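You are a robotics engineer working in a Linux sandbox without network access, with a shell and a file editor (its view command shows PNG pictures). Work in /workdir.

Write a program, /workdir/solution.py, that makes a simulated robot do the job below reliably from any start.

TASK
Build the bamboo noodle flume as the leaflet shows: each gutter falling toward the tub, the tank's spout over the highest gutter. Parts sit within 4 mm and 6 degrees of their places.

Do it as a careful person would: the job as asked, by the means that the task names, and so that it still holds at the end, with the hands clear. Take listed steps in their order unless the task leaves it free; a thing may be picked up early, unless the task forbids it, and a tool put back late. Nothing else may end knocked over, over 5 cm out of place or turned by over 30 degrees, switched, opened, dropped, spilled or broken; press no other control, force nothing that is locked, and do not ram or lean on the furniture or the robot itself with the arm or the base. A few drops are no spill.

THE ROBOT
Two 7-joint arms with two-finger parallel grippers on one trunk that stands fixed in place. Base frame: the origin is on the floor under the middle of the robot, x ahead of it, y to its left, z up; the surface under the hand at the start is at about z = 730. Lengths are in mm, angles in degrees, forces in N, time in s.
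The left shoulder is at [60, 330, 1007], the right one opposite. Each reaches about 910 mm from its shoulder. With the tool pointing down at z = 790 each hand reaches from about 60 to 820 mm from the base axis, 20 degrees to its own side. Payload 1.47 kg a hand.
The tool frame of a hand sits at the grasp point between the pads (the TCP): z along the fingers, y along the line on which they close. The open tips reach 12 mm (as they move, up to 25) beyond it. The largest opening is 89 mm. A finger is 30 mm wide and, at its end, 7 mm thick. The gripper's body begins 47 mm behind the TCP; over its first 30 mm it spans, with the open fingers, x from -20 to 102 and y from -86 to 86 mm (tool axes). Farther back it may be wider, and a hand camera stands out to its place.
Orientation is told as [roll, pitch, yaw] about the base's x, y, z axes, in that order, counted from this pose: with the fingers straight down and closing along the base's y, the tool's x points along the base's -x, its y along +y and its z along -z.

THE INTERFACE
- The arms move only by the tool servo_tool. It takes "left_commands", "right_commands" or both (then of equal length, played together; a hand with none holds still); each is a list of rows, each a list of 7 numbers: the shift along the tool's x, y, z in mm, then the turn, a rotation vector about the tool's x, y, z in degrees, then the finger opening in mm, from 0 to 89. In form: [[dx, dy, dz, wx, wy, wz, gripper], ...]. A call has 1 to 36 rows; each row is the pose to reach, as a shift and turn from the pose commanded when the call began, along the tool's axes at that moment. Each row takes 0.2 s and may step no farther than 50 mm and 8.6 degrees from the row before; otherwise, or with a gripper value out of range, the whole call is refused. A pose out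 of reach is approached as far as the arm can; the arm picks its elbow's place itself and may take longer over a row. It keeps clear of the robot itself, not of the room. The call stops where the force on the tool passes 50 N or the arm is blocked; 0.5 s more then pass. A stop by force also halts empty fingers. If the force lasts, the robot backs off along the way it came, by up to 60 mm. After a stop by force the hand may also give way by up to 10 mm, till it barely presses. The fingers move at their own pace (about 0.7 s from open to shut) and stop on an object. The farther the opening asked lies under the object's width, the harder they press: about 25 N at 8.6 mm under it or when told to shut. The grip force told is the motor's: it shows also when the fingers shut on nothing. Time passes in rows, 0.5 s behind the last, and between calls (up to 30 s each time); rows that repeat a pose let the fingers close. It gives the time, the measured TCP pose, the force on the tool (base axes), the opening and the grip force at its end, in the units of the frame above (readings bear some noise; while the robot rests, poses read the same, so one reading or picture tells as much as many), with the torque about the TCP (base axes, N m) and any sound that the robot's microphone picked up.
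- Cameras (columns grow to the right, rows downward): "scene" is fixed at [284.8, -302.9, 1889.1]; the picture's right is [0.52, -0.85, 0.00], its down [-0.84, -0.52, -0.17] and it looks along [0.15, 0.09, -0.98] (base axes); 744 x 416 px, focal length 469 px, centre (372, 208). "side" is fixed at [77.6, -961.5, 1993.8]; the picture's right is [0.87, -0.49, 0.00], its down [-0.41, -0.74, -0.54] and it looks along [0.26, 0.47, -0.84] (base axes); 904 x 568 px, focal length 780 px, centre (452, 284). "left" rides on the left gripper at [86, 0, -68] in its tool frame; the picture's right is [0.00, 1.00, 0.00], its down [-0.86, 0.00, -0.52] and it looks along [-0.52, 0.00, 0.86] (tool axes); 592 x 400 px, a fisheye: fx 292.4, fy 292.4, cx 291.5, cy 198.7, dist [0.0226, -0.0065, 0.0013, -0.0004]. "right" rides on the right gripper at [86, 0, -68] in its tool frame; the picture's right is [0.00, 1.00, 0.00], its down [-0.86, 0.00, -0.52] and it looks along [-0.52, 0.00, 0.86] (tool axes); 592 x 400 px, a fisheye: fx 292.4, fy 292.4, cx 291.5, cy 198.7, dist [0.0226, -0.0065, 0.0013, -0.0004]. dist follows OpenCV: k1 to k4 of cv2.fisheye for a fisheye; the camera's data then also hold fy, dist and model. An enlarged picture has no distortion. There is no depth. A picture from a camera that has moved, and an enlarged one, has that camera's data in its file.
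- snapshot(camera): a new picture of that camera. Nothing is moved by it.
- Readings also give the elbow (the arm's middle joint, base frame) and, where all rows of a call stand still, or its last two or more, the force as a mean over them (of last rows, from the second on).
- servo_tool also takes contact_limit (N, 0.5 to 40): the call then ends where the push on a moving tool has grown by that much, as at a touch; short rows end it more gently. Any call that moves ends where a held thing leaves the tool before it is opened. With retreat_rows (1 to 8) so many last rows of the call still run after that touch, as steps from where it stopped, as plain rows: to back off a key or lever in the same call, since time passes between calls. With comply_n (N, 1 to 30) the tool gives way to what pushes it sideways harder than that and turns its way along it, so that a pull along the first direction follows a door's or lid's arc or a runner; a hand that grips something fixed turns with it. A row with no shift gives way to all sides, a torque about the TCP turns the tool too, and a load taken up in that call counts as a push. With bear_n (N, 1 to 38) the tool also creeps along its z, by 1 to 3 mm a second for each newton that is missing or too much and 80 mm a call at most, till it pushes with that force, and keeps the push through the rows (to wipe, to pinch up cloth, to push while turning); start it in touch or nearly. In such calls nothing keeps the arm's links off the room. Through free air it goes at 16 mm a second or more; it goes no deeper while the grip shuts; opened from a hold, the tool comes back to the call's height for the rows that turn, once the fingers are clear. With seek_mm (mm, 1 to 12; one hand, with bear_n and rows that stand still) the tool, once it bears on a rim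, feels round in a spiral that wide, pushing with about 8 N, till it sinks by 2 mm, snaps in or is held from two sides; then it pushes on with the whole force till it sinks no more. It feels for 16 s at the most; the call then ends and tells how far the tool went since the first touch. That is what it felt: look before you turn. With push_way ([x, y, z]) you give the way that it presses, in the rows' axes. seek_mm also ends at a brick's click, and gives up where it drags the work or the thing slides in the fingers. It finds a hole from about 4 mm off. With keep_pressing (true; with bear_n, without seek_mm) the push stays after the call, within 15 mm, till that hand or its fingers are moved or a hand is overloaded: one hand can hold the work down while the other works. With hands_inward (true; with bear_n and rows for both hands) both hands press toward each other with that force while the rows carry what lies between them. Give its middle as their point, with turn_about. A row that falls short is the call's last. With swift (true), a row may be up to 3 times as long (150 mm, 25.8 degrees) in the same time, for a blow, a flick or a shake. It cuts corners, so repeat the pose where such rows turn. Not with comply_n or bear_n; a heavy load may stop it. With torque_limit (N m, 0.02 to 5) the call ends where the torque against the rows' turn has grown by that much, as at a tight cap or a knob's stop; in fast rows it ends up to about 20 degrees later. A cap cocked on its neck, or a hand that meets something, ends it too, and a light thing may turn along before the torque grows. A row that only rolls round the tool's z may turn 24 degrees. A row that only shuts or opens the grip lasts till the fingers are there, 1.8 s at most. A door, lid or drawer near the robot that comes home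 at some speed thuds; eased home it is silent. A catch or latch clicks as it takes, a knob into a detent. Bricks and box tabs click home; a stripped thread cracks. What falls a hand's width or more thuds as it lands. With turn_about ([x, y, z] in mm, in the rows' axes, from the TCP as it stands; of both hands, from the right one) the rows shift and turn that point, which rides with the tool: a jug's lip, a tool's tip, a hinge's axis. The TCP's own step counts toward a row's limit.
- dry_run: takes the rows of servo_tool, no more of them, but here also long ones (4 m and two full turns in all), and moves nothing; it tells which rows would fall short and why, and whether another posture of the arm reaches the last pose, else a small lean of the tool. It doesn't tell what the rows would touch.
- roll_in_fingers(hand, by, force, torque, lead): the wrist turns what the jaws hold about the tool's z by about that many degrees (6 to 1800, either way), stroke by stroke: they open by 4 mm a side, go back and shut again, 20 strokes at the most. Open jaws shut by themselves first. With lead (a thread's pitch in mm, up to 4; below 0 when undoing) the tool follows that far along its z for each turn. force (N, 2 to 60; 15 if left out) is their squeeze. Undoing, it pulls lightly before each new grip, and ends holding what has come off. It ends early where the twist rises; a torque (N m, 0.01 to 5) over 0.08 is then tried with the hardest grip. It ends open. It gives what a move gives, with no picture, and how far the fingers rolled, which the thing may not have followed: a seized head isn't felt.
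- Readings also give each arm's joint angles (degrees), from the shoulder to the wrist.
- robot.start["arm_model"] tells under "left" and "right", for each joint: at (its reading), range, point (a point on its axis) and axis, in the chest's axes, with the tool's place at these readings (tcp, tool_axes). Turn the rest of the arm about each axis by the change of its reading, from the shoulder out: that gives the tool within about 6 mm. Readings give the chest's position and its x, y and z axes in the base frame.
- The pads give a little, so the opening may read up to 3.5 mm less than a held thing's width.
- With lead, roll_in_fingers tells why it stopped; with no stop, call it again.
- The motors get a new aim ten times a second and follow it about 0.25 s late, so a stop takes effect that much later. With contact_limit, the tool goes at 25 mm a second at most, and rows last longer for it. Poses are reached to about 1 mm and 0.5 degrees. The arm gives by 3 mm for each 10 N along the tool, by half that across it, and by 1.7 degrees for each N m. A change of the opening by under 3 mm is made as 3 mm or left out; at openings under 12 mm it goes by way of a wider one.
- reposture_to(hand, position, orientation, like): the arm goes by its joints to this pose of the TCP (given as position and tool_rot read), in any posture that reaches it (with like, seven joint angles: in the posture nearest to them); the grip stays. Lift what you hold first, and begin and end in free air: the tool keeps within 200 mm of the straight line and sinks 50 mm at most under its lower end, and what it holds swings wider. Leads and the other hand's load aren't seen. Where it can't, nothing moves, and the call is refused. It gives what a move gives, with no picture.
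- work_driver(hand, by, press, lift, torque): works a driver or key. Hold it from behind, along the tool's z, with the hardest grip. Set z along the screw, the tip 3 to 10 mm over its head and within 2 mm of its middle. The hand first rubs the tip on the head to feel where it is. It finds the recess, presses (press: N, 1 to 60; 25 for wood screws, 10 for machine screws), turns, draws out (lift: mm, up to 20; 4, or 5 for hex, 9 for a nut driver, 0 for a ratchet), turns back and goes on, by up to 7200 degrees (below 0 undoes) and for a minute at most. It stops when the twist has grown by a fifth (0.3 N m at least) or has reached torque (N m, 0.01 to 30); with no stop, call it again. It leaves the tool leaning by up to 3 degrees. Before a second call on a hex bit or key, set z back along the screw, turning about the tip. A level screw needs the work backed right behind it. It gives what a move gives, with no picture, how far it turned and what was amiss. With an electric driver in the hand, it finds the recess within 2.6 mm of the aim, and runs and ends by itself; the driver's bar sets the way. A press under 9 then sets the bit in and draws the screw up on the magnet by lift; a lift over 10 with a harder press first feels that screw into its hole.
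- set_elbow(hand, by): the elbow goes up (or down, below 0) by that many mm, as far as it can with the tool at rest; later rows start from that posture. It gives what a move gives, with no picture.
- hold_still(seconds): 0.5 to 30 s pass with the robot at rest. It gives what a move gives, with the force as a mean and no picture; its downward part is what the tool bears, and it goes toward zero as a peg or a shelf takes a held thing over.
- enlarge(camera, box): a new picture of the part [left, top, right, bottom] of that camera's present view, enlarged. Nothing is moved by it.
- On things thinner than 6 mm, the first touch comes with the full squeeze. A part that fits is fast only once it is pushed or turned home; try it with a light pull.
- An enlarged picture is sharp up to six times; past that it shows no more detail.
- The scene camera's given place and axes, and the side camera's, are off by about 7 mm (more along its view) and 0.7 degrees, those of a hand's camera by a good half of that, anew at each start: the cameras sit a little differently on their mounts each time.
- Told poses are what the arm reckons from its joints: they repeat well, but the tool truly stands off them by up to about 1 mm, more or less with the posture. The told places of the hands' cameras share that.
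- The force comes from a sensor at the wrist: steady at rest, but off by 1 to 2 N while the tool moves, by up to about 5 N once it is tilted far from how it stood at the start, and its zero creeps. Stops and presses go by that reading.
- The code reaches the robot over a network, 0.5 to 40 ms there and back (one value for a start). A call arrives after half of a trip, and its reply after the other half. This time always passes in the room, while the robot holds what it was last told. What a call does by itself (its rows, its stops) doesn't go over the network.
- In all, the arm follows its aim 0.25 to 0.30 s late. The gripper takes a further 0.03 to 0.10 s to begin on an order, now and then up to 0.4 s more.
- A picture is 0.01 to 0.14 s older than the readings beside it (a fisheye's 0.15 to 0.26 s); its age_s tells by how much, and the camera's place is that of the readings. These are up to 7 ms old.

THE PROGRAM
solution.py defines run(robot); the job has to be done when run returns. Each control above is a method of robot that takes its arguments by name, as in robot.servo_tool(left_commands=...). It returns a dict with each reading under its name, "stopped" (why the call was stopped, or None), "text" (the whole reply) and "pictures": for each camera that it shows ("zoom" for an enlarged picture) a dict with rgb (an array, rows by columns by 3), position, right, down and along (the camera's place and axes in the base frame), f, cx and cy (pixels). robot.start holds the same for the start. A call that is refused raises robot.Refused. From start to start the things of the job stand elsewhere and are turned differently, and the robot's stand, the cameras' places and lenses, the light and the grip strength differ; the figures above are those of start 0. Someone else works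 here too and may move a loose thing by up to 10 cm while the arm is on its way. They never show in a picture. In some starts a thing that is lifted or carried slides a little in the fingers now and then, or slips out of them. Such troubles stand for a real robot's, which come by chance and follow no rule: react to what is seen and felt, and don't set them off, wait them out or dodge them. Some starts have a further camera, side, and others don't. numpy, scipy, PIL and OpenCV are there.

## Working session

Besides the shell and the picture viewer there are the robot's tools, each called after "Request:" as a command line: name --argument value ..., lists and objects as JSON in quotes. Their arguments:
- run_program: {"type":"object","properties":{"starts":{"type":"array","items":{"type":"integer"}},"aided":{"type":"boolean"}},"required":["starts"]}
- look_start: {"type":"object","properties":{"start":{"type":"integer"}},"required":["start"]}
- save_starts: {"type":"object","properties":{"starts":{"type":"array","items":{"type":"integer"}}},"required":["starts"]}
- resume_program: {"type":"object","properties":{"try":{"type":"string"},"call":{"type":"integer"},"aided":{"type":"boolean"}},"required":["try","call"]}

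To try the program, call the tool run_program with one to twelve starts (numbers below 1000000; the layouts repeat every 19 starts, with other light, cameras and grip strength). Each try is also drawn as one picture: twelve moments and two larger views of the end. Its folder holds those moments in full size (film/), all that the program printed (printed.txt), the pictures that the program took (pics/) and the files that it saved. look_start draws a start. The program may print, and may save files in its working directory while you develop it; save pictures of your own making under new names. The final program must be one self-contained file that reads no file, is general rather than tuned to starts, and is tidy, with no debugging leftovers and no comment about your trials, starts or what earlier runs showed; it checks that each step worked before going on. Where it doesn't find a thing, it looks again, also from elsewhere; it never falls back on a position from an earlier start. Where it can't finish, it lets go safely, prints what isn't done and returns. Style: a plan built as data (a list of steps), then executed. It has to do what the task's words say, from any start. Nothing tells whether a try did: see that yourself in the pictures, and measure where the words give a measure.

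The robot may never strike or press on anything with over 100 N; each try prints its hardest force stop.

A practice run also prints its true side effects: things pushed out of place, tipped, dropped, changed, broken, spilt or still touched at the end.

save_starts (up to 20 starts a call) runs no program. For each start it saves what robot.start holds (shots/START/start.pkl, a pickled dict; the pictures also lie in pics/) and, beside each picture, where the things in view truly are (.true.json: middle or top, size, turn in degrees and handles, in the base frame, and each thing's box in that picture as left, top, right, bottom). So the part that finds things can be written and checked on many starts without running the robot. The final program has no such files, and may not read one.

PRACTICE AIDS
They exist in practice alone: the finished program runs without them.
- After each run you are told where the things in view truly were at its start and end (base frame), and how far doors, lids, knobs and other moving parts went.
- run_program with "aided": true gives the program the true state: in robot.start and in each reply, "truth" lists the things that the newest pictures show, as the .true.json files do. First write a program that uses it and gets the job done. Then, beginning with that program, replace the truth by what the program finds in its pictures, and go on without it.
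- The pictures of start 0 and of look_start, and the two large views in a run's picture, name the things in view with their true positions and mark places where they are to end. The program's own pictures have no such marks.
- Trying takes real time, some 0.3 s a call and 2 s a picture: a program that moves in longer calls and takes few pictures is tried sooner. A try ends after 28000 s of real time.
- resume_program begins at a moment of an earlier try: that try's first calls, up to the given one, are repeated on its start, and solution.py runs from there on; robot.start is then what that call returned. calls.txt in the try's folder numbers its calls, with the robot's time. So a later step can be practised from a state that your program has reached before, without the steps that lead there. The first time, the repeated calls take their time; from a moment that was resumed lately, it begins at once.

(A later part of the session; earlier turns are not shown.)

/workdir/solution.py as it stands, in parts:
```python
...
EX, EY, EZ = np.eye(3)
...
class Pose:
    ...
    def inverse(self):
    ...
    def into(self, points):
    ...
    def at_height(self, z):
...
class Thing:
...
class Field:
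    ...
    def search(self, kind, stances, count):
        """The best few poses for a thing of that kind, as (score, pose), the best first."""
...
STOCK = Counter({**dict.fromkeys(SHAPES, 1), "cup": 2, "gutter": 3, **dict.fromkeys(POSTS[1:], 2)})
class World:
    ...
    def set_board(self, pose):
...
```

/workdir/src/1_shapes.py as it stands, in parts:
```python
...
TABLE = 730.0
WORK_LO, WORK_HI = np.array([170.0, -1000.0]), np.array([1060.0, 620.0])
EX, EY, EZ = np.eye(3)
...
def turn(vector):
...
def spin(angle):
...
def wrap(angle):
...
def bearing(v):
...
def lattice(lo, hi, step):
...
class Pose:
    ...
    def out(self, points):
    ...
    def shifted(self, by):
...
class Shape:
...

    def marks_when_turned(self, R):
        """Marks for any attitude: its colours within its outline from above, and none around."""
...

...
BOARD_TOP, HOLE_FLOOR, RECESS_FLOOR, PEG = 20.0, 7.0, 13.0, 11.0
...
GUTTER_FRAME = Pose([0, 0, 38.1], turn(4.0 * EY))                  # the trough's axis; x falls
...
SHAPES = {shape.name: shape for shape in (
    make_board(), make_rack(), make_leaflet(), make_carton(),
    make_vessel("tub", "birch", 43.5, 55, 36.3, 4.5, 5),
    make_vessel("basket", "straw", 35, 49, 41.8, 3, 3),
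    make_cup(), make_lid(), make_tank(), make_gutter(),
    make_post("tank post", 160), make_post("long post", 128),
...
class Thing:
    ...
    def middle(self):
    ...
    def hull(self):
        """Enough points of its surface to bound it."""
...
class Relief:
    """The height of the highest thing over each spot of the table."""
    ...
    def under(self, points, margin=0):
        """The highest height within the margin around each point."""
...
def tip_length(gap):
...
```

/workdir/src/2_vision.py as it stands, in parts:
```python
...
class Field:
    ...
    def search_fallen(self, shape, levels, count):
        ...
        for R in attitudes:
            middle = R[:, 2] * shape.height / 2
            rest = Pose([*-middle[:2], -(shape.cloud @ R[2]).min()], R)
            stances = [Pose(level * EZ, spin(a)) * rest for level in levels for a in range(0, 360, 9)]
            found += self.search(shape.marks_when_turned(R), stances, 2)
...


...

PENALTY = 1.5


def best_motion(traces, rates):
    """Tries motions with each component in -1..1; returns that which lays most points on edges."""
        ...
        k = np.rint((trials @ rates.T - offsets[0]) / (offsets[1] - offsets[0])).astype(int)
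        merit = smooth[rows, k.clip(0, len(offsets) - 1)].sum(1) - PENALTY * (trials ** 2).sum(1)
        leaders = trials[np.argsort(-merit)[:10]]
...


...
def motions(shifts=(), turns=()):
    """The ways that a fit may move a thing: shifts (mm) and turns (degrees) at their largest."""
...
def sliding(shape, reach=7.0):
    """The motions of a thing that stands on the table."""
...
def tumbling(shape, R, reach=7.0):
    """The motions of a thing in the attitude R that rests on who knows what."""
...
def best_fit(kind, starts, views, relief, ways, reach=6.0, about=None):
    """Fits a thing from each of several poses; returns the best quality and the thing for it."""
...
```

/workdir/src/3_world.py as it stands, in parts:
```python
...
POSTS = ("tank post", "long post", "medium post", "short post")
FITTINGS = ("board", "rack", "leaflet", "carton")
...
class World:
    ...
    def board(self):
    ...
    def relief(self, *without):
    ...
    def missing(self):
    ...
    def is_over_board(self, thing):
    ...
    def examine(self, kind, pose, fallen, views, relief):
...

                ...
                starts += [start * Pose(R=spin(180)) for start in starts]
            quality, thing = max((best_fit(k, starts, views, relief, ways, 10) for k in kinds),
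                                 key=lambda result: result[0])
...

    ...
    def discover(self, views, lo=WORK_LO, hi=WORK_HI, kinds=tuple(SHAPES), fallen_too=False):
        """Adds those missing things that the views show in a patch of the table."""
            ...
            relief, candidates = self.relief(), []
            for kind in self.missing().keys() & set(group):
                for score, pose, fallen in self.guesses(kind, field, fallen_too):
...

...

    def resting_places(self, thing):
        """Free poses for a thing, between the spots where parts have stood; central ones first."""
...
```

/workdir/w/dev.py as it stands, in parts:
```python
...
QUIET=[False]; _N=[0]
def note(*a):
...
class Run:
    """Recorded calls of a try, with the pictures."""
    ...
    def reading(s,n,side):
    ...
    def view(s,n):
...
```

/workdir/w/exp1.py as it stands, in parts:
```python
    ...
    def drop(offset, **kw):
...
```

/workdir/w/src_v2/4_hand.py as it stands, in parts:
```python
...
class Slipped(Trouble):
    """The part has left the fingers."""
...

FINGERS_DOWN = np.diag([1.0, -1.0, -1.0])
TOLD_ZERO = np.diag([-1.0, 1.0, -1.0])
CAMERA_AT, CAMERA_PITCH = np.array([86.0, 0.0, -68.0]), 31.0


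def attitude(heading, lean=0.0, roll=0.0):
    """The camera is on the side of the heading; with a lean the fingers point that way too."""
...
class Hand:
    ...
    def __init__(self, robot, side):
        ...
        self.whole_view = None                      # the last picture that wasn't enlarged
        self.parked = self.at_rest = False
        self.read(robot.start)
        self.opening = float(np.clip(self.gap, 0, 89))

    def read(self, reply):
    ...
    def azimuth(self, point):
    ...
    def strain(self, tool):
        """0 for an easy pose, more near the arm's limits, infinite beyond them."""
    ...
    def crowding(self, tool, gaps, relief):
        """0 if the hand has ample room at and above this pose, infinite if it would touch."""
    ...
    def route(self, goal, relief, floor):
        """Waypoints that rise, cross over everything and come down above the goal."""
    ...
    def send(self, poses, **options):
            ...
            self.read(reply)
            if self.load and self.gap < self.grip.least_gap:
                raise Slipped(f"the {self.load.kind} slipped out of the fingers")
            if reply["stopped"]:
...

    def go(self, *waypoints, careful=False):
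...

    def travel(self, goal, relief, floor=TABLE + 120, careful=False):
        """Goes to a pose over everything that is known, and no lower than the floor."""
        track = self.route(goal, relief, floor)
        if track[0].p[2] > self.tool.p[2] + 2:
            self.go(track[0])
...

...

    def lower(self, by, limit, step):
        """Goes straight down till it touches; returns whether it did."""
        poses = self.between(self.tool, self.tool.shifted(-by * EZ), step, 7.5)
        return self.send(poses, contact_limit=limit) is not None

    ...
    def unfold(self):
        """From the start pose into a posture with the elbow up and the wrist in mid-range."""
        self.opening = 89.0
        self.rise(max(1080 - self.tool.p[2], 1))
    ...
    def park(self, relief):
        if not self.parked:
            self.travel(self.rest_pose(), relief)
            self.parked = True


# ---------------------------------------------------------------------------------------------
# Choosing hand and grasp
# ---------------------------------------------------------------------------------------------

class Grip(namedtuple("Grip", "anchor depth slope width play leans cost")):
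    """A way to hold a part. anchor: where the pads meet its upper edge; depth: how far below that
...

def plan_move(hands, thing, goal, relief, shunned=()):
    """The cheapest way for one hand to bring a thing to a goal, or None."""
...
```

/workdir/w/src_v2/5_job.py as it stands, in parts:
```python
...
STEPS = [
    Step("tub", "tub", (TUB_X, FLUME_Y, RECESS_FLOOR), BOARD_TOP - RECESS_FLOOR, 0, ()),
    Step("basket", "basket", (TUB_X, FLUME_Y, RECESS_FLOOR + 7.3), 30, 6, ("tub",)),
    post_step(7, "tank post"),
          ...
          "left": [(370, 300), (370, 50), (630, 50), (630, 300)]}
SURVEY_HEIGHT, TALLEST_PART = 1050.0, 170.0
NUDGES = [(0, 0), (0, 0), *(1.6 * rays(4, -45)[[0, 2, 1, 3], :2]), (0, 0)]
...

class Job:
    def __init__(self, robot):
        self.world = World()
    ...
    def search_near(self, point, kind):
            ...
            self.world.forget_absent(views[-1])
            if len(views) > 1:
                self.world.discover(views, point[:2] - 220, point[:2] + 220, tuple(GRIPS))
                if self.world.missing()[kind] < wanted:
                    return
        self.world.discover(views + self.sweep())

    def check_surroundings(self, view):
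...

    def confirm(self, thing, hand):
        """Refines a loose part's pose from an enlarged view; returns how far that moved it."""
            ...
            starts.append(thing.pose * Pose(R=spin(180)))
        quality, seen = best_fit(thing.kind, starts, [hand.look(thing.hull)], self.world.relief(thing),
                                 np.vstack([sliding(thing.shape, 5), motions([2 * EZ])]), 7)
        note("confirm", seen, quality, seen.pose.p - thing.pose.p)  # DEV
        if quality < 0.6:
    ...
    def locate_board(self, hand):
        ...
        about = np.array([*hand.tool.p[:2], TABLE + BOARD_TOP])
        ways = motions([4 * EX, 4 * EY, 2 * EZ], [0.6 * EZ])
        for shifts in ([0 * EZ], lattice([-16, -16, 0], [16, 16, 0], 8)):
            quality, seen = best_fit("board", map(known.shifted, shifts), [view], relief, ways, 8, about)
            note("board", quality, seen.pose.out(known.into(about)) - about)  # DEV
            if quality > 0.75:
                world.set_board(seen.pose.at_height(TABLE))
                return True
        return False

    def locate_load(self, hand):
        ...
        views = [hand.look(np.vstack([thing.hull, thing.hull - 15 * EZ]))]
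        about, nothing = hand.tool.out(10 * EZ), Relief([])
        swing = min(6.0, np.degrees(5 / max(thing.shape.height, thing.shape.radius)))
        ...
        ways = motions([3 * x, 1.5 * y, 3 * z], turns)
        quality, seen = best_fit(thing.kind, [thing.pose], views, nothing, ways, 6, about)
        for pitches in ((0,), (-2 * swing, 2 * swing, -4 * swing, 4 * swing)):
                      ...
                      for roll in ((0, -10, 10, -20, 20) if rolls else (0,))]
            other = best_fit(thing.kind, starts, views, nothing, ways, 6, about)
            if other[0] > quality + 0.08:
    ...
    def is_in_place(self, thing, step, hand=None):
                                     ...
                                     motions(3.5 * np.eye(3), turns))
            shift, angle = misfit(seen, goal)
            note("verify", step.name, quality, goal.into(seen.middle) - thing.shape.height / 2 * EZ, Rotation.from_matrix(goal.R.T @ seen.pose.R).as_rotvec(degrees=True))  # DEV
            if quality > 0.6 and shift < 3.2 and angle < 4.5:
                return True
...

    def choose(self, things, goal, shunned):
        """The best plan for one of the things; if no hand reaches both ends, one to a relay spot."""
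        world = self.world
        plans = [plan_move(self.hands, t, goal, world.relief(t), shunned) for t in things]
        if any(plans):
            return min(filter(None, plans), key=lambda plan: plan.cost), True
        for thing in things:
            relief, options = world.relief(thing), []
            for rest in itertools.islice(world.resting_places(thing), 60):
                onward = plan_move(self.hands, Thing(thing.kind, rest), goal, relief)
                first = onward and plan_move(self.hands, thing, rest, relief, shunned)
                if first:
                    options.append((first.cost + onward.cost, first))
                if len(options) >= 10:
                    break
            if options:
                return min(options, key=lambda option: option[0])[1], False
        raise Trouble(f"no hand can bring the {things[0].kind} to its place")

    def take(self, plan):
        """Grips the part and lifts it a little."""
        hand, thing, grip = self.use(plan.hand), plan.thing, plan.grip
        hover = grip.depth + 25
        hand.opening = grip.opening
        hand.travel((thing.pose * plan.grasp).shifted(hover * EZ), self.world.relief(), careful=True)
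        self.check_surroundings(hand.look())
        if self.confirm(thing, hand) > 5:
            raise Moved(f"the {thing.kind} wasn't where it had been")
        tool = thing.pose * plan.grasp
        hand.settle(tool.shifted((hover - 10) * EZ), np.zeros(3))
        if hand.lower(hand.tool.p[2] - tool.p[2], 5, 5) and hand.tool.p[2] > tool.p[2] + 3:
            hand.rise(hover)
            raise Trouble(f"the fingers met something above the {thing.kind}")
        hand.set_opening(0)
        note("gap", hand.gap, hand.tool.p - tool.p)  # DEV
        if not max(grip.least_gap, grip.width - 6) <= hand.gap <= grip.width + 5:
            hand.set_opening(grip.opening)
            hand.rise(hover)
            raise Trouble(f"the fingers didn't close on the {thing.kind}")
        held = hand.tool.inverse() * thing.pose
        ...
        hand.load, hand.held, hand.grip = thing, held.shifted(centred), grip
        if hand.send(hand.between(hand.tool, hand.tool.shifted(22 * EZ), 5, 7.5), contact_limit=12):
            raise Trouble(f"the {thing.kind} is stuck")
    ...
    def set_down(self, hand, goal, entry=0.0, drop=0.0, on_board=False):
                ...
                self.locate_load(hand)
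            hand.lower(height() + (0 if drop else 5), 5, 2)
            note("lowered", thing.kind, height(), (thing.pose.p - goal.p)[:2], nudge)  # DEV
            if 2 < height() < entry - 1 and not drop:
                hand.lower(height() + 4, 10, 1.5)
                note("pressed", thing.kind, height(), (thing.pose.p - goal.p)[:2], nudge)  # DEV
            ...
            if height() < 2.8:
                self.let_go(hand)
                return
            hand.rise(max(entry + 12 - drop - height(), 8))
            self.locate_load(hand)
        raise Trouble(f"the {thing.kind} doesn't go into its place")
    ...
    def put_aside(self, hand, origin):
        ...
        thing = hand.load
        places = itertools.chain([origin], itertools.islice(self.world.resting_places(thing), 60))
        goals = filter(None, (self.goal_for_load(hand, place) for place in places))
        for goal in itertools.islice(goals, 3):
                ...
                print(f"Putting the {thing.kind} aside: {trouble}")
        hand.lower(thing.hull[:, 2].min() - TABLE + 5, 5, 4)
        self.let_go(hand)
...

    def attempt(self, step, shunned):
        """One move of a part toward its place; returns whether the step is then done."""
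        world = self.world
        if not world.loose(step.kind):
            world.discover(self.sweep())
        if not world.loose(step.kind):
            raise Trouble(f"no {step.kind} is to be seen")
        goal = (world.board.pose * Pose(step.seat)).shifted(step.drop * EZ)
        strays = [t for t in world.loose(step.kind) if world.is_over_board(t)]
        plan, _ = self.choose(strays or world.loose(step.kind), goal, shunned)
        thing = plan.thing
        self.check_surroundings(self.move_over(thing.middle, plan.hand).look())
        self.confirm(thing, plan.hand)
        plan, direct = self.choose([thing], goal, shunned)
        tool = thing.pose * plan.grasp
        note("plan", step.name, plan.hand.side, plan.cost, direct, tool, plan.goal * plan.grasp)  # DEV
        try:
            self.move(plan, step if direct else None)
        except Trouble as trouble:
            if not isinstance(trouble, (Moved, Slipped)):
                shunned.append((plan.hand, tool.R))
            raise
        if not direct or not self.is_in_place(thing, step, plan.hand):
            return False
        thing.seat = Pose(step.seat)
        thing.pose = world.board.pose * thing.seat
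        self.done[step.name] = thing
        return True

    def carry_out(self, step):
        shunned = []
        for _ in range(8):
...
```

```bash
cd /workdir && cat > w/ed.py <<'E'
def edit(path, pairs):
    s=open('/workdir/src/'+path).read()
    for a,b in pairs:
        assert s.count(a)==1,(path,a,s.count(a))
        s=s.replace(a,b)
    open('/workdir/src/'+path,'w').write(s)
def between(path,a,b,new):
    s=open('/workdir/src/'+path).read(); i=s.index(a); j=s.index(b,i+1) if b else len(s)
    open('/workdir/src/'+path,'w').write(s[:i]+new+s[j:])
E
cd w && python3 - <<'E'
from ed import *
edit('3_world.py',[('for kind in self.missing().keys() & set(group):','for kind in filter(self.missing().get, group):')])
edit('4_hand.py',[
('''        self.at_rest = False
        self.joints = np.array(reply[f"{self.side}_joint angles"])  # DEV
''','''        self.joints, self.at_rest = np.array(reply[f"{self.side}_joint angles"]), False
'''),
('''            if self.load and self.gap < self.grip.least_gap:
''','''            if self.load and (self.gap < self.grip.least_gap or "left the tool" in str(reply["stopped"])):
'''),
('''    def travel(self, goal, relief, floor=TABLE + 120, careful=False):
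        """Goes to a pose over everything that is known, and no lower than the floor."""
        track = self.route(goal, relief, floor)
''','''    def travel(self, goal, relief, floor=None, careful=False):
        """Goes to a pose over everything that is known, and no lower than the floor."""
        track = self.route(goal, relief, floor or TABLE + (70 if self.load else TALLEST_PART + 10))
'''),
('''    def lower(self, by, limit, step):
        """Goes straight down till it touches; returns whether it did."""
        poses = self.between(self.tool, self.tool.shifted(-by * EZ), step, 7.5)
''','''    def feel(self, shift, limit, step):
        """Goes straight on till it touches; returns whether it did."""
        poses = self.between(self.tool, self.tool.shifted(shift), step, 7.5)
'''),
('''        """From the start pose into a posture with the elbow up and the wrist in mid-range."""
''','''        """Goes to the rest pose, in a posture with the elbow up and the joints in mid-range."""
'''),
('''        if not self.parked:
            self.travel(self.rest_pose(), relief)
            self.parked = True
''','''        if not self.parked:
            try:
                self.travel(self.rest_pose(), relief)
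                self.parked = abs(self.joints[2]) < 90
            except Trouble as trouble:
                print(f"Parking: {trouble}")
        if not self.parked:
            note("UNFOLD", self.side, self.joints.round())  # DEV
            self.unfold()
'''),
('''CAMERA_AT, CAMERA_PITCH = np.array([86.0, 0.0, -68.0]), 31.0
''','''CAMERA_AT, CAMERA_PITCH = np.array([86.0, 0.0, -68.0]), 31.0
TALLEST_PART = 170.0
'''),
])
between('4_hand.py','class Grip(','def plan_move(','''class Grip(namedtuple("Grip", "anchor depth slope width play leans cost overhang", defaults=[0, np.inf])):
    """A way to hold a part.

    anchor: where the pads meet its upper edge; depth: how far below that they reach; slope: of a
    wall that is pinched; play: room at each side of the open fingers; overhang: how far leaning
    pads may reach past the anchor, which lets them take the part where it lies on its side.
    """

    @property
    def opening(self):
        return self.width + 2 * self.play

    @property
    def least_gap(self):
        return max(self.width - 12, 0.3 * self.width)


LEANS, GUTTER_LEANS = (-30, -15, 0, 10, 20, 30, 40, 50), (-40, -30, -15, 0, 15, 30, 40)
RIGHTING_LEANS = (-45, -38, -30, 45, 52, 60)
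GRIPS = {
    **{k: [Grip((0, 0, SHAPES[k].height - PEG), 32, 0, 28, 8, LEANS),
           Grip((0, 0, SHAPES[k].height - PEG), 32, 0, 28, 7, RIGHTING_LEANS, 3, 10.5)] for k in POSTS},
    "gutter": [Grip(GUTTER_FRAME.p, 26, 0, 44, 8, GUTTER_LEANS),
               *[Grip(GUTTER_FRAME.out(x * EX), 15, 0, 44, 7, GUTTER_LEANS, 2 + abs(x) / 30)
                 for x in (0, -50, 50)],
               *[Grip(GUTTER_FRAME.out([x, 19.8, 0]), 13, 21, 6, 5, GUTTER_LEANS, 6 + abs(x) / 30)
                 for x in (0, -40, 40)]],
    "tank": [Grip((0, 0, 80), 32, 0, 54, 8, LEANS),
             Grip((0, 0, 80), 36, 0, 54, 7, RIGHTING_LEANS, 3, 18)],
    "cup": [Grip((0, 0, 55), 28, 0, 55, 8, LEANS),
            Grip((0, 23, 55), 18, 6, 8.5, 5, LEANS[:-1], 1.5)],
    "lid": [Grip((0, 0, 27), 12, 0, 17.4, 9, LEANS)],
    "tub": [Grip((0, 51.6, 37.3), 20, 16, 7, 9.5, LEANS[:-1])],
    "basket": [Grip((0, 45.8, 43), 10, 19.5, 5.5, 6, LEANS[:-1])],
}
Plan = namedtuple("Plan", "cost hand thing grip grasp goal")     # grasp: the tool in the part's frame


@lru_cache(maxsize=None)
def grasps(kind):
    """(cost, grip, tool pose in the part's frame) for the ways to hold a part, the best first."""
    found = []
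    headings = {0: (0,), 180: (0, 180), 360: range(0, 360, 15)}[SHAPES[kind].period]
    for grip in GRIPS[kind] + [grip._replace(play=3.5, cost=grip.cost + 3) for grip in GRIPS[kind]]:
        tip = tip_length(grip.width)
        pad = lattice([-15, 0, tip - 38], [15, 0, tip], 1)
        for lean, side in itertools.product(grip.leans, (-1, 1) if grip.slope else (1,)):
            R = attitude(0, lean)
            x, _, z = (pad @ R.T).T
            ahead = -1 if lean < 0 else 1
            advance = min(-ahead * x[z <= z.min() + grip.depth].mean(), grip.overhang - (ahead * x).max())
            tool = Pose([ahead * advance, 0, -grip.depth - z.min()], R)
            wall = Pose(np.multiply(grip.anchor, [1, side, 1]), turn(-side * grip.slope * EX))
            cost = grip.cost + (lean / (18 if grip.depth < 13 else 28)) ** 2 + (lean < 0) * 0.3
            found += [(cost, grip, wall * Pose(R=spin(h)) * tool if kind == "gutter"
                       else Pose(R=spin(h)) * wall * tool) for h in headings]
    return sorted(found, key=lambda grasp: grasp[0])


def way_out(pose, tool):
    """The way that the fingers leave a part: up, or along themselves if it isn't upright."""
    return EZ if pose.R[2, 2] > 0.99 else -tool.R[:, 2]


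def end_cost(hand, grip, pose, tool, relief):
    """The cost of taking or leaving a part at a pose, with the tool at the other pose."""
    hover = tool.shifted((grip.depth + 25) * way_out(pose, tool))
    cost = hand.strain(tool) if tool.R[2, 2] < -0.45 else np.inf
    if cost < np.inf:
        cost = max(cost, hand.strain(hover))
    if cost < np.inf:
        cost += hand.crowding(tool, (grip.width, grip.opening), relief)
    if cost < np.inf:
        cost += min(hand.strain(tool.shifted(130 * EZ)), 4) / 4
        if pose.R[2, 2] <= 0.99:
            cost += hand.crowding(hover, (grip.opening,), relief) / 4
    return cost + abs(wrap(bearing(tool.R[:, 0]) - hand.azimuth(tool.p))) / 150


def best_spin(hand, grip, grasp, kind, pose, relief, shunned=()):
    """The cost and the spin of a part at a pose that suits a grasp best, if the part is round.

    Grasps cost more for each of the shunned (hand, tool attitude) pairs that they resemble.
    """
    options = []
    for angle in (0,) if SHAPES[kind].period else bearing(pose.R[2]) + np.arange(0, 360, 12):
        turned = Pose(R=spin(angle))
        tool = pose * turned * grasp
        dislike = sum(1 + 3 * np.allclose(tool.R, R, atol=0.25) for h, R in shunned if h is hand)
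        options.append((end_cost(hand, grip, pose, tool, relief) + dislike, turned))
    return min(options, key=lambda option: option[0])


''')
edit('5_job.py',[
('SURVEY_HEIGHT, TALLEST_PART = 1050.0, 170.0','SURVEY_HEIGHT = 1050.0'),
('''            if len(views) > 1:
                self.world.discover(views, point[:2] - 220, point[:2] + 220, tuple(GRIPS))
                if self.world.missing()[kind] < wanted:
                    return
        self.world.discover(views + self.sweep())
''','''            if len(views) in (3, 5):
                self.world.discover(views, point[:2] - 220, point[:2] + 220, fallen_too=True)
                if self.world.missing()[kind] < wanted:
                    return
        self.world.discover(views + self.sweep(), fallen_too=True)
'''),
('''        quality, seen = best_fit(thing.kind, starts, [hand.look(thing.hull)], self.world.relief(thing),
                                 np.vstack([sliding(thing.shape, 5), motions([2 * EZ])]), 7)
''','''        ways = (tumbling(thing.shape, thing.pose.R, 5) if thing.tilt > 0.1
                else np.vstack([sliding(thing.shape, 5), motions([2 * EZ])]))
        quality, seen = best_fit(thing.kind, starts, [hand.look(thing.hull)], self.world.relief(thing), ways, 7)
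'''),
('about, nothing = hand.tool.out(10 * EZ), Relief([])','about, relief = hand.tool.out(10 * EZ), self.world.relief(thing)'),
('[thing.pose], views, nothing, ways','[thing.pose], views, relief, ways'),
('starts, views, nothing, ways','starts, views, relief, ways'),
('''        hover = grip.depth + 25
        hand.opening = grip.opening
        hand.travel((thing.pose * plan.grasp).shifted(hover * EZ), self.world.relief(), careful=True)
''','''        tool = thing.pose * plan.grasp
        back = way_out(thing.pose, tool)
        hover = tool.shifted((grip.depth + 25) * back)
        hand.opening = grip.opening
        hand.travel(hover, self.world.relief(), careful=True)
'''),
('''        hand.settle(tool.shifted((hover - 10) * EZ), np.zeros(3))
        if hand.lower(hand.tool.p[2] - tool.p[2], 5, 5) and hand.tool.p[2] > tool.p[2] + 3:
            hand.rise(hover)
''','''        hand.settle(tool.shifted((grip.depth + 15) * back), np.zeros(3))
        if hand.feel(back * (back @ (tool.p - hand.tool.p)), 5, 5) and back @ (hand.tool.p - tool.p) > 3:
            hand.go(hover)
'''),
('''            hand.set_opening(grip.opening)
            hand.rise(hover)
''','''            hand.set_opening(grip.opening)
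            hand.go(hover)
'''),
('if hand.send(hand.between(hand.tool, hand.tool.shifted(22 * EZ), 5, 7.5), contact_limit=12):','if hand.feel(22 * EZ, 12, 5):'),
('hand.lower(height() + (0 if drop else 5), 5, 2)','hand.feel(-(height() + (0 if drop else 5)) * EZ, 5, 2)'),
('hand.lower(height() + 4, 10, 1.5)','hand.feel(-(height() + 4) * EZ, 10, 1.5)'),
('hand.lower(thing.hull[:, 2].min() - TABLE + 5, 5, 4)','hand.feel((TABLE - 5 - thing.hull[:, 2].min()) * EZ, 5, 4)'),
('''                self.let_go(hand)
                return
''','''                self.let_go(hand)
                thing.pose = goal.shifted((thing.pose.p - goal.p) * [1, 1, 0])
                return
'''),
('''        places = itertools.chain([origin], itertools.islice(self.world.resting_places(thing), 60))
''','''        places = itertools.islice(self.world.resting_places(thing), 60)
        if origin.R[2, 2] > 0.999 and origin.p[2] < TABLE + HOLE_FLOOR + 3:
            places = itertools.chain([origin], places)
'''),
])
between('5_job.py','    def attempt(','    def carry_out(','''    def attempt(self, step, shunned):
        """One move of a part toward its place; returns whether the step is then done."""
        world = self.world
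        goal = (world.board.pose * Pose(step.seat)).shifted(step.drop * EZ)
        loose = world.loose(step.kind)
        thing, hand = min(loose, key=lambda t: misfit(t, goal)[0]), None
        if misfit(thing, goal)[0] > 3 + step.drop:
            strays = [t for t in loose if t.tilt > 3 or world.is_over_board(t)]
            plan, _ = self.choose(strays if strays and not shunned else loose, goal, shunned)
            thing = plan.thing
            self.check_surroundings(self.move_over(thing.middle, plan.hand).look())
            self.confirm(thing, plan.hand)
            plan, direct = self.choose([thing], goal, shunned)
            hand, tool = plan.hand, thing.pose * plan.grasp
            note("plan", step.name, plan.hand.side, plan.cost, direct, tool, plan.goal * plan.grasp)  # DEV
            try:
                self.move(plan, step if direct else None)
            except Trouble as trouble:
                if not isinstance(trouble, (Moved, Slipped)):
                    shunned.append((hand, tool.R))
                raise
            if not direct:
                return False
        if not self.is_in_place(thing, step, hand):
            return False
        thing.seat = Pose(step.seat)
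        thing.pose = world.board.pose * thing.seat
        self.done[step.name] = thing
        return True

''')
E
sed -n '/def carry_out/,$p' ../src/5_job.py
```

```text
    def carry_out(self, step):
        shunned = []
        for _ in range(8):
            try:
                if self.attempt(step, shunned):
                    return
            except Trouble as trouble:
                print(f"{step.name}: {trouble}")
                note("TROUBLE", step.name, trouble)  # DEV

    def inspect(self):
        """Looks once more at the parts that lie on top; those out of place count as not done."""
        covered = {name for step in STEPS if step.name in self.done for name in step.needs}
        for step in STEPS:
            if step.name in self.done.keys() - covered and not self.is_in_place(self.done[step.name], step):
                del self.done[step.name]

    def build(self):
        self.survey()
        for _ in range(2):
            for step in STEPS:
                if step.name not in self.done and all(name in self.done for name in step.needs):
                    self.carry_out(step)
            self.inspect()
            if len(self.done) == len(STEPS):
                return

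    def clear_hands(self):
        for hand in self.hands:
            hand.park(self.world.relief())


def run(robot):
    job = Job(robot)
    try:
        job.build()
    except (Trouble, robot.Refused) as trouble:
        print(f"Stopped: {trouble}")
    job.clear_hands()
    left = [step.name for step in STEPS if step.name not in job.done]
    print("Not done: " + ", ".join(left) if left else "The flume is built.")
```

```bash
cd /workdir/w && python3 - <<'E'
from ed import *
edit('4_hand.py',[('''FINGERS_DOWN = np.diag''','''class Stuck(Trouble):
    """No way is seen to go on with a step."""


FINGERS_DOWN = np.diag''')])
edit('5_job.py',[
('''class Job:
''','''def sits_at(thing, goal):
    shift, angle = misfit(thing, goal)
    return shift < 3.2 and angle < 4.5


class Job:
'''),
('''            shift, angle = misfit(seen, goal)
''',''),
('if quality > 0.6 and shift < 3.2 and angle < 4.5:','if quality > 0.6 and sits_at(seen, goal):'),
('''        for shifts in ([0 * EZ], lattice([-16, -16, 0], [16, 16, 0], 8)):
''','''        for reach, if_under in ((0, 1), (16, 0.75), (104, 0.45)):
            if quality >= if_under:
                return
            shifts = lattice([-reach, -reach, 0], [reach, reach, 0], 8)
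'''),
('''        ways = motions([4 * EX, 4 * EY, 2 * EZ], [0.6 * EZ])
''','''        ways, quality = motions([4 * EX, 4 * EY, 2 * EZ], [0.6 * EZ]), 0.0
'''),
('''                world.set_board(seen.pose.at_height(TABLE))
                return True
        return False
''','''                world.set_board(seen.pose.at_height(TABLE))
                return
'''),
('RECESS_FLOOR + 7.3), 30, 6, ("tub",))','RECESS_FLOOR + 7.3), 30, 4, ("tub",))'),
])
between('5_job.py','    def choose(','    def take(','''    def choose(self, things, goal, shunned):
        """The best plan for one of the things, or else one that ends on the table, where the thing
        can be gripped anew. Things that lie on the board are in the way and come first."""
        world = self.world
        for group in ([t for t in things if world.is_over_board(t)], things):
            plans = list(filter(None, (plan_move(self.hands, t, goal, world.relief(t), shunned) for t in group)))
            direct = bool(plans)
            plans = plans or [plan for thing in group for plan in self.relays(thing, goal, shunned)]
            if plans:
                return min(plans, key=lambda plan: plan.cost), direct
        raise Stuck(f"no hand can bring the {things[0].kind} to its place")

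    def relays(self, thing, goal, shunned):
        """A few plans that leave a thing on the table where a hand can take it on to the goal."""
        relief, plans = self.world.relief(thing), []
        for rest in itertools.islice(self.world.resting_places(thing), 60):
            onward = plan_move(self.hands, Thing(thing.kind, rest), goal, relief)
            first = onward and plan_move(self.hands, thing, rest, relief, shunned)
            if first:
                plans.append(first._replace(cost=first.cost + onward.cost))
            if len(plans) == 8:
                break
        return plans

''')
between('5_job.py','    def attempt(','            thing = plan.thing\n','''    def attempt(self, step, shunned):
        """One move of a part toward its place; returns whether the step is then done."""
        world, loose = self.world, self.world.loose(step.kind)
        if not loose:
            raise Stuck(f"no {step.kind} is to be seen")
        seat = world.board.pose * Pose(step.seat)
        thing, hand = next((t for t in loose if sits_at(t, seat)), None), None
        if thing is None:
            goal = seat.shifted(step.drop * EZ)
            plan, _ = self.choose(loose, goal, shunned)
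''')
between('5_job.py','    def carry_out(','    def inspect(','''    def carry_out(self, step):
        world, shunned, looked_anew = self.world, [], False
        for _ in range(10):
            try:
                if self.attempt(step, shunned):
                    return
            except Trouble as trouble:
                print(f"{step.name}: {trouble}")
                note("TROUBLE", step.name, trouble)  # DEV
                if isinstance(trouble, Stuck):
                    if looked_anew:
                        return
                    looked_anew = True
                    self.look_anew(step.kind)
                elif not isinstance(trouble, (Moved, Slipped)):
                    self.clear_hands()

''')
edit('5_job.py',[('''    def confirm(self, thing, hand):''','''    def look_anew(self, kind):
        """Forgets the loose parts of a kind and seeks them where they were, and all over."""
        for thing in self.world.loose(kind):
            self.find_again(thing)
        if self.world.missing()[kind]:
            self.world.discover(self.sweep((90, 120)) + self.sweep((-60, 0)), fallen_too=True)

    def confirm(self, thing, hand):'''),
('        world, shunned, looked_anew = self.world, [], False\n','        shunned, looked_anew = [], False\n')])
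E
cat > drop.py <<'E'


_rng = np.random.default_rng(_tm.time_ns() % 2**32)
_dropped = Counter()
_travel = Hand.travel
def _dropping(self, goal, relief, floor=None, careful=False):
    kind = self.load.kind if self.load else None
    if kind and _dropped[kind] < STOCK[kind] and self.load.tilt < 5 and not getattr(self, "just", 0) and _rng.random() < DROP.get(kind, DROP[None]):
        _dropped[kind] += 1; self.just = 1
        track = self.route(goal, relief, TABLE + 70) + [goal]
        poses = [p for a, b in zip((self.tool, *track), track) for p in self.between(a, b, 30, 7.5)]
        k = int(_rng.integers(2, len(poses) + 1)); poses += [poses[-1]] * 3
        if k > 12: self.send(poses[:k - 12]); poses = poses[k - 12:]; k = 12
        rows, undo = [], self.tool.inverse()
        for i, pose in enumerate(poses[:k + 2]):
            m = undo * pose
            rows.append([*map(float, m.p), *map(float, Rotation.from_matrix(m.R).as_rotvec(degrees=True)), self.opening if i < k - 1 else self.grip.width + 8])
        self.read(self.robot.servo_tool(**{f"{self.side}_commands": rows})); self.opening = self.grip.width + 8
        note("DROP", kind, self.load)
        raise Slipped(f"the {kind} was dropped on purpose")
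    if kind: self.just = 0
    return _travel(self, goal, relief, floor, careful)
Hand.travel = _dropping
E
cat > build.py <<'E'
import glob,sys
src=''.join(open(f).read() for f in sorted(glob.glob('/workdir/src/[1-9]_*.py')))
if 'final' in sys.argv: src=''.join(l for l in src.splitlines(True) if not l.rstrip().endswith('# DEV'))
else: src+=open('/workdir/w/devtail.py').read()
if 'drop' in sys.argv: src+=f'DROP = {sys.argv[2]}\n'+open('/workdir/w/drop.py').read()
open('/workdir/solution.py','w').write(src); compile(src,'solution.py','exec'); print(len(src.splitlines()),'lines')
E
cd .. && python3 w/build.py && python3 w/names.py; sed -n '/def locate_board/,/def locate_load/p' src/5_job.py
cat > w/t10.py <<'E'
# re-fit the board in all recorded board views; error against the truth
from dev import *
QUIET[0]=True
B={0:([537,-250],-90),2:([637,-200],-90),3:([538,-316],-90),9:([522,-223],-90),15:([637,-300],-90)}
import itertools
for s in map(int,sys.argv[1:]):
    r=Run(f'012_start{s}'); m=[l for l in r.log if ' mounts ' in l][0]; b=re.search(r'<board \[([^\]]*)\] y([-\d.]+)',m)
    known=Pose(np.array(b[1].split(),float),spin(float(b[2])))
    out={0:[],1.5:[],5:[]}; seated=[]
    for l in r.log:
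        w=l.split()
        if len(w)>2 and w[1]=='verify':
            name=re.search(r'verify (.*?) \d\.\d\d',l)[1]; st=[x for x in STEPS if x.name==name][0]
            if name not in [n for n,_ in seated]: seated.append((name,Thing(st.kind,known*Pose(st.seat))))
        if len(w)>2 and w[1]=='board' and len(seated)>8:
            n=int(w[0]); v=r.view(n)
            if v.tool and r.reading(n,r.R[n][1]['camera'])[1]<60: continue
            rel=Relief([t for _,t in seated]); about=np.array([*v.tool.p[:2],750])
            for P in out:
                PENALTY=P; q,t=best_fit('board',[known],[v],rel,motions([4*EX,4*EY,2*EZ],[.6*EZ]),8,about); out[P].append([q,*(t.pose.out(known.into(about))-about)])
    for P,o in out.items(): o=np.array(o); print(s,P,len(o),'q',o[:,0].min().round(2),'sd',o[:,1:].std(0),'max',np.abs(o[:,1:]).max(0))
E
(OMP_NUM_THREADS=1 python3 w/t10.py 0 2 3 > /tmp/a.txt 2>&1 & OMP_NUM_THREADS=1 python3 w/t10.py 9 15 > /tmp/b.txt 2>&1; wait; cat /tmp/a.txt /tmp/b.txt)
```

```text
1813 lines
undefined []
unused []
long [(583, 112), (854, 120), (1479, 112), (1557, 113), (1781, 135), (1791, 116), (1794, 136), (1803, 148), (1804, 131)]
    def locate_board(self, hand):
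        """Takes the board's pose from a near view, which cancels the arm's own errors there."""
        world, view = self.world, hand.look()
        if hand.load:
            view = view.without(hand.load.hull)
        known, relief = world.board.pose, world.relief(world.board, hand.load)
        about = np.array([*hand.tool.p[:2], TABLE + BOARD_TOP])
        ways, quality = motions([4 * EX, 4 * EY, 2 * EZ], [0.6 * EZ]), 0.0
        for reach, if_under in ((0, 1), (16, 0.75), (104, 0.45)):
            if quality >= if_under:
                return
            shifts = lattice([-reach, -reach, 0], [reach, reach, 0], 8)
            quality, seen = best_fit("board", map(known.shifted, shifts), [view], relief, ways, 8, about)
            note("board", quality, seen.pose.out(known.into(about)) - about)  # DEV
            if quality > 0.75:
                world.set_board(seen.pose.at_height(TABLE))
                return

    def locate_load(self, hand):
0 0 17 q 0.8 sd [0.47 0.44 0.52] max [0.95 0.83 1.44]
0 1.5 17 q 0.8 sd [0.47 0.44 0.52] max [0.95 0.83 1.44]
0 5 17 q 0.8 sd [0.47 0.44 0.52] max [0.95 0.83 1.44]
2 0 26 q 0.71 sd [0.27 0.73 0.34] max [0.85 3.03 1.17]
2 1.5 26 q 0.71 sd [0.27 0.73 0.34] max [0.85 3.03 1.17]
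2 5 26 q 0.71 sd [0.27 0.73 0.34] max [0.85 3.03 1.17]
3 0 12 q 0.86 sd [0.84 0.88 0.45] max [1.84 2.28 1.22]
3 1.5 12 q 0.86 sd [0.84 0.88 0.45] max [1.84 2.28 1.22]
3 5 12 q 0.86 sd [0.84 0.88 0.45] max [1.84 2.28 1.22]
9 0 12 q 0.69 sd [0.64 0.6  0.37] max [1.06 1.11 0.77]
9 1.5 12 q 0.69 sd [0.64 0.6  0.37] max [1.06 1.11 0.77]
9 5 12 q 0.69 sd [0.64 0.6  0.37] max [1.06 1.11 0.77]
15 0 21 q 0.72 sd [0.49 0.38 0.28] max [0.83 1.   0.93]
15 1.5 21 q 0.72 sd [0.49 0.38 0.28] max [0.83 1.   0.93]
15 5 21 q 0.72 sd [0.49 0.38 0.28] max [0.83 1.   0.93]
```

```bash
cd /workdir && sed -i "s|^from dev import \*|exec(open('/workdir/w/dev.py').read())|" w/t10.py && (OMP_NUM_THREADS=1 python3 w/t10.py 2 > /tmp/a.txt 2>&1 & OMP_NUM_THREADS=1 python3 w/t10.py 3 > /tmp/b.txt 2>&1; wait; cat /tmp/a.txt /tmp/b.txt)
cat > w/t11.py <<'E'
# planning coverage for fallen parts
exec(open('/workdir/w/dev.py').read())
from t2 import NAMES
QUIET[0]=True
class R: pass
n=sys.argv[1]; rng=np.random.default_rng(1)
def world(n):
    r=R(); r.start=pickle.load(open(f'shots/{n}/start.pkl','rb')); job=Job(r); w=job.world
    for l in open(f'runs/012_start{n}/log.txt'):
        m=re.search(r'^ *(\d+) found <([a-z ]+) \[([^\]]*)\] y([-\d.]+)',l)
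        if m and int(m[1])<75:
            t=Thing(m[2],Pose(np.array(m[3].split(),float),spin(float(m[4])))); w.things.append(t)
            if t.kind not in FITTINGS: w.footholds.append(t.pose.p[:2])
    return job,w
job,w=world(n)
for s in STEPS:
    seat=w.board.pose*Pose(s.seat); t=w.loose(s.kind)[0]
    if s.name in sys.argv[2].split(','):
        res=[]; t0=time.time()
        while len(res)<int(sys.argv[3]):
            A=turn(rng.choice([-1,1])*72*EX) if s.kind=='gutter' else turn((84.3 if s.kind=='cup' else 90)*EY)@spin(rng.uniform(90,270))
            Rm=spin(rng.uniform(0,360))@A; z=-(t.shape.cloud@Rm[2]).min()
            t.pose=Pose([*(seat.p[:2]+rng.uniform([-270,-200],[60,200])),TABLE+z],Rm); rel=w.relief(t); tops=rel.under(t.hull,3)
            if tops.max()>751: continue
            if tops.max()>731:
                if rel.under(t.middle)<731: continue
                t.pose=t.pose.shifted(20*EZ)
            try: p,d=job.choose([t],seat,[]); res.append(('D' if d else 'R')+'%.0f'%p.cost)
            except Stuck: res.append('!!%s/%.0f'%(t.pose.p.round().astype(int).tolist(),bearing(t.pose.R[:,2])))
        print(s.name,*res,round(time.time()-t0))
    t.seat=Pose(s.seat); t.pose=seat
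E
(OMP_NUM_THREADS=1 python3 w/t11.py 0 "post 7,post 4,post 1" 12 > /tmp/a.txt 2>&1 & OMP_NUM_THREADS=1 python3 w/t11.py 0 "middle gutter,tank,first cup" 10 > /tmp/b.txt 2>&1; wait; cat /tmp/a.txt /tmp/b.txt)
```

```text
2 0 26 q 0.71 sd [0.27 0.74 0.34] max [0.86 3.08 1.19]
2 1.5 26 q 0.71 sd [0.27 0.73 0.34] max [0.85 3.03 1.17]
2 5 26 q 0.71 sd [0.27 0.73 0.34] max [0.85 3.01 1.16]
3 0 12 q 0.86 sd [0.84 0.88 0.45] max [1.84 2.28 1.22]
3 1.5 12 q 0.86 sd [0.84 0.88 0.45] max [1.84 2.28 1.22]
3 5 12 q 0.86 sd [0.84 0.88 0.43] max [1.84 2.28 1.16]
post 7 D9 !![538, 41, 764]/10 D9 !![460, -128, 764]/-11 D9 !![503, 113, 744]/3 D18 D8 D11 D8 !![529, -29, 764]/-58 D7 141
post 4 D10 !![421, -12, 744]/111 !![540, -245, 764]/-4 D17 !![620, -284, 764]/109 D9 D10 D9 D12 !![362, -223, 764]/29 !![395, -380, 764]/-42 D12 150
post 1 D11 !![615, -608, 744]/50 !![502, -590, 744]/21 !![380, -378, 764]/29 !![449, -392, 764]/-172 R12 R17 !![416, -338, 764]/-132 R9 !![448, -353, 764]/36 !![424, -489, 764]/-5 D11 270
middle gutter !![469, -318, 762]/-9 D7 D12 D8 D8 D13 D12 D8 D10 D12 28
tank R8 D8 D18 D8 R19 R8 !![468, 135, 757]/-13 D8 !![342, 206, 757]/-155 D13 137
first cup D4 D10 D5 !![468, -99, 772]/35 !![365, -85, 772]/12 D6 D7 !![472, -224, 772]/-13 D5 !![377, -322, 772]/41 375
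```

```bash
cd /workdir/w && python3 - <<'E'
from ed import *
edit('2_vision.py',[('PENALTY = 1.5\n\n\n',''),('- PENALTY * (trials','- 1.5 * (trials')])
edit('4_hand.py',[
('RIGHTING_LEANS = (-45, -38, -30, 45, 52, 60)','LYING_LEANS = (-105, -90, -75, -52, -45, -38, -30, 45, 52, 60, 75, 90, 105)'),
('7, RIGHTING_LEANS, 3, 10.5)','7, LYING_LEANS, 3, 10.5)'),
('7, RIGHTING_LEANS, 3, 18)','7, LYING_LEANS, 3, 18)'),
('''8.5, 5, LEANS[:-1], 1.5)],''','''8.5, 5, LEANS[:-1], 1.5),
            Grip((0, 0, 55), 30, 0, 55, 7, LYING_LEANS, 5, 18)],'''),
('''            found += [(cost, grip, wall * Pose(R=spin(h)) * tool if kind == "gutter"
                       else Pose(R=spin(h)) * wall * tool) for h in headings]
''','''            found += [(cost, grip, wall * Pose(R=spin(heading)) * tool) for heading in headings]
'''),
('cost = grip.cost + (lean / (18 if grip.depth < 13 else 28)) ** 2 + (lean < 0) * 0.3','cost = grip.cost + min((lean / (18 if grip.depth < 13 else 28)) ** 2, 8) + (lean < 0) * 0.3'),
])
edit('1_shapes.py',[('''    def marks_when_turned(self, R):''','''    def at_rest(self, R):
        """Its pose in an attitude, with its middle over the origin and its lowest point at z = 0."""
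        return Pose([*-R[:2, 2] * self.height / 2, -(self.cloud @ R[2]).min()], R)

    def marks_when_turned(self, R):''')])
edit('2_vision.py',[('''            middle = R[:, 2] * shape.height / 2
            rest = Pose([*-middle[:2], -(shape.cloud @ R[2]).min()], R)
''','''            rest = shape.at_rest(R)
''')])
between('3_world.py','    def resting_places(',None,'''    def resting_places(self, thing, R=np.eye(3)):
        """Free poses for a thing in an attitude, between the spots where parts have stood."""
        hull, relief = cv2.convexHull(np.float32(self.footholds)), self.relief(thing)
        spots = [p for p in lattice(WORK_LO, WORK_HI, 20) if cv2.pointPolygonTest(hull, tuple(p), True) > 5]
        angles = range(0, 360, 45 if R[2, 2] < 0.9 else 90 if thing.shape.period else 360)
        rest, used = thing.shape.at_rest(R), []
        for spot in sorted(spots, key=lambda p: np.linalg.norm(p - [450, 0])):
            if all(np.linalg.norm(spot - other) > 55 for other in used):
                for angle in angles:
                    pose = Pose([*spot, TABLE], spin(angle)) * rest
                    if relief.under(pose.out(thing.shape.cloud[::11]), 20).max() <= TABLE:
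                        used.append(spot)
                        yield pose
''')
between('5_job.py','    def relays(','    def take(','''    def relays(self, thing, goal, shunned):
        """A few plans that leave a thing on the table: upright, where a hand can take it on to
        the goal, or else still lying, where a hand has the room to stand it up."""
        relief, plans = self.world.relief(thing), []
        for lying in (False, True)[:1 + (thing.tilt > 45)]:
            for rest in itertools.islice(self.world.resting_places(thing, thing.pose.R if lying else np.eye(3)), 70):
                laid = Thing(thing.kind, rest)
                first = plan_move(self.hands, thing, rest, relief, shunned)
                onward = first and plan_move(
                    self.hands, laid, Pose([*laid.middle[:2], TABLE], goal.R) if lying else goal, relief)
                if onward:
                    plans.append(first._replace(cost=first.cost + onward.cost))
                if len(plans) == 8:
                    break
            if plans:
                break
        return plans

''')
between('4_hand.py','def plan_move(',None,'''def plan_move(hands, thing, goals, relief, shunned=()):
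    """For each goal in turn, the cheapest way for one hand to bring a thing there, or None."""
    options = list(itertools.product(grasps(thing.kind), hands))

    @lru_cache(maxsize=None)
    def taking(k):
        (_, grip, grasp), hand = options[k]
        return best_spin(hand, grip, grasp, thing.kind, thing.pose, relief, shunned)

    for goal in goals:
        best = Plan(np.inf, *[None] * 5)
        for k, ((cost, grip, grasp), hand) in enumerate(options):
            if cost >= best.cost:
                break
            extra, at_start = taking(k)
            if cost + extra < best.cost:
                leaving, at_goal = best_spin(hand, grip, grasp, thing.kind, goal, relief)
                if cost + extra + leaving < best.cost:
                    best = Plan(cost + extra + leaving, hand, thing, grip, at_start * grasp,
                                goal * at_goal * at_start.inverse())
        yield best if best.hand else None
''')
edit('4_hand.py',[('def plan_move(hands, thing, goals, relief, shunned=()):\n    """For each goal in turn, the cheapest way for one hand to bring a thing there, or None."""','def plan_moves(hands, thing, goals, relief, shunned=()):\n    """For each goal that one hand can bring a thing to, the cheapest plan."""'),
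('        yield best if best.hand else None\n','        if best.hand:\n            yield best\n')])
between('5_job.py','    def relays(','    def take(','''    def relays(self, thing, goal, shunned):
        """A few plans that leave a thing on the table: upright, where a hand can take it on to
        the goal, or else still lying, where a hand has the room to stand it up."""
        relief, plans = self.world.relief(thing), []
        for lying in (False, True)[:1 + (thing.tilt > 45)]:
            rests = self.world.resting_places(thing, thing.pose.R if lying else np.eye(3))
            for first in plan_moves(self.hands, thing, itertools.islice(rests, 120), relief, shunned):
                laid = Thing(thing.kind, first.goal)
                then = Pose([*laid.middle[:2], TABLE], goal.R) if lying else goal
                plans += [first._replace(cost=first.cost + onward.cost)
                          for onward in plan_moves(self.hands, laid, [then], relief)]
                if len(plans) == 10:
                    break
            if plans:
                break
        return plans

''')
edit('5_job.py',[('plans = list(filter(None, (plan_move(self.hands, t, goal, world.relief(t), shunned) for t in group)))','plans = [plan for thing in group\n                     for plan in plan_moves(self.hands, thing, [goal], world.relief(thing), shunned)]')])
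E
cd .. && python3 w/build.py && python3 w/names.py && sed -i "s/res.append(('D' if d else 'R')/res.append(('D' if d else 'R' if p.goal.R[2,2]>.9 else 'L')/" w/t11.py && (OMP_NUM_THREADS=1 python3 w/t11.py 0 "post 7,post 4,post 1" 12 > /tmp/a.txt 2>&1 & OMP_NUM_THREADS=1 python3 w/t11.py 0 "middle gutter,tank,first cup" 10 > /tmp/b.txt 2>&1; wait; cat /tmp/a.txt /tmp/b.txt)
```

```text
1829 lines
undefined []
unused []
long [(587, 112), (854, 120), (1489, 112), (1797, 135), (1807, 116), (1810, 136), (1819, 148), (1820, 131)]
post 7 D8 L19 D9 L22 D9 !![503, 113, 744]/3 D18 D8 D11 D8 L20 D7 21
post 4 D10 L21 L22 D9 L21 D9 D10 D9 D10 L23 L22 D12 27
post 1 D11 !![615, -608, 744]/50 !![502, -590, 744]/21 L25 L23 D19 R17 L24 R9 L26 L22 D11 43
middle gutter !![469, -318, 762]/-9 D7 D12 D8 D8 D13 D12 D8 D10 D12 3
tank R8 D8 D18 D8 R19 R8 L19 D8 !![342, 206, 757]/-155 D13 16
first cup D4 D10 D5 !![468, -99, 772]/35 L17 D6 D7 !![472, -224, 772]/-13 D5 D13 14
```

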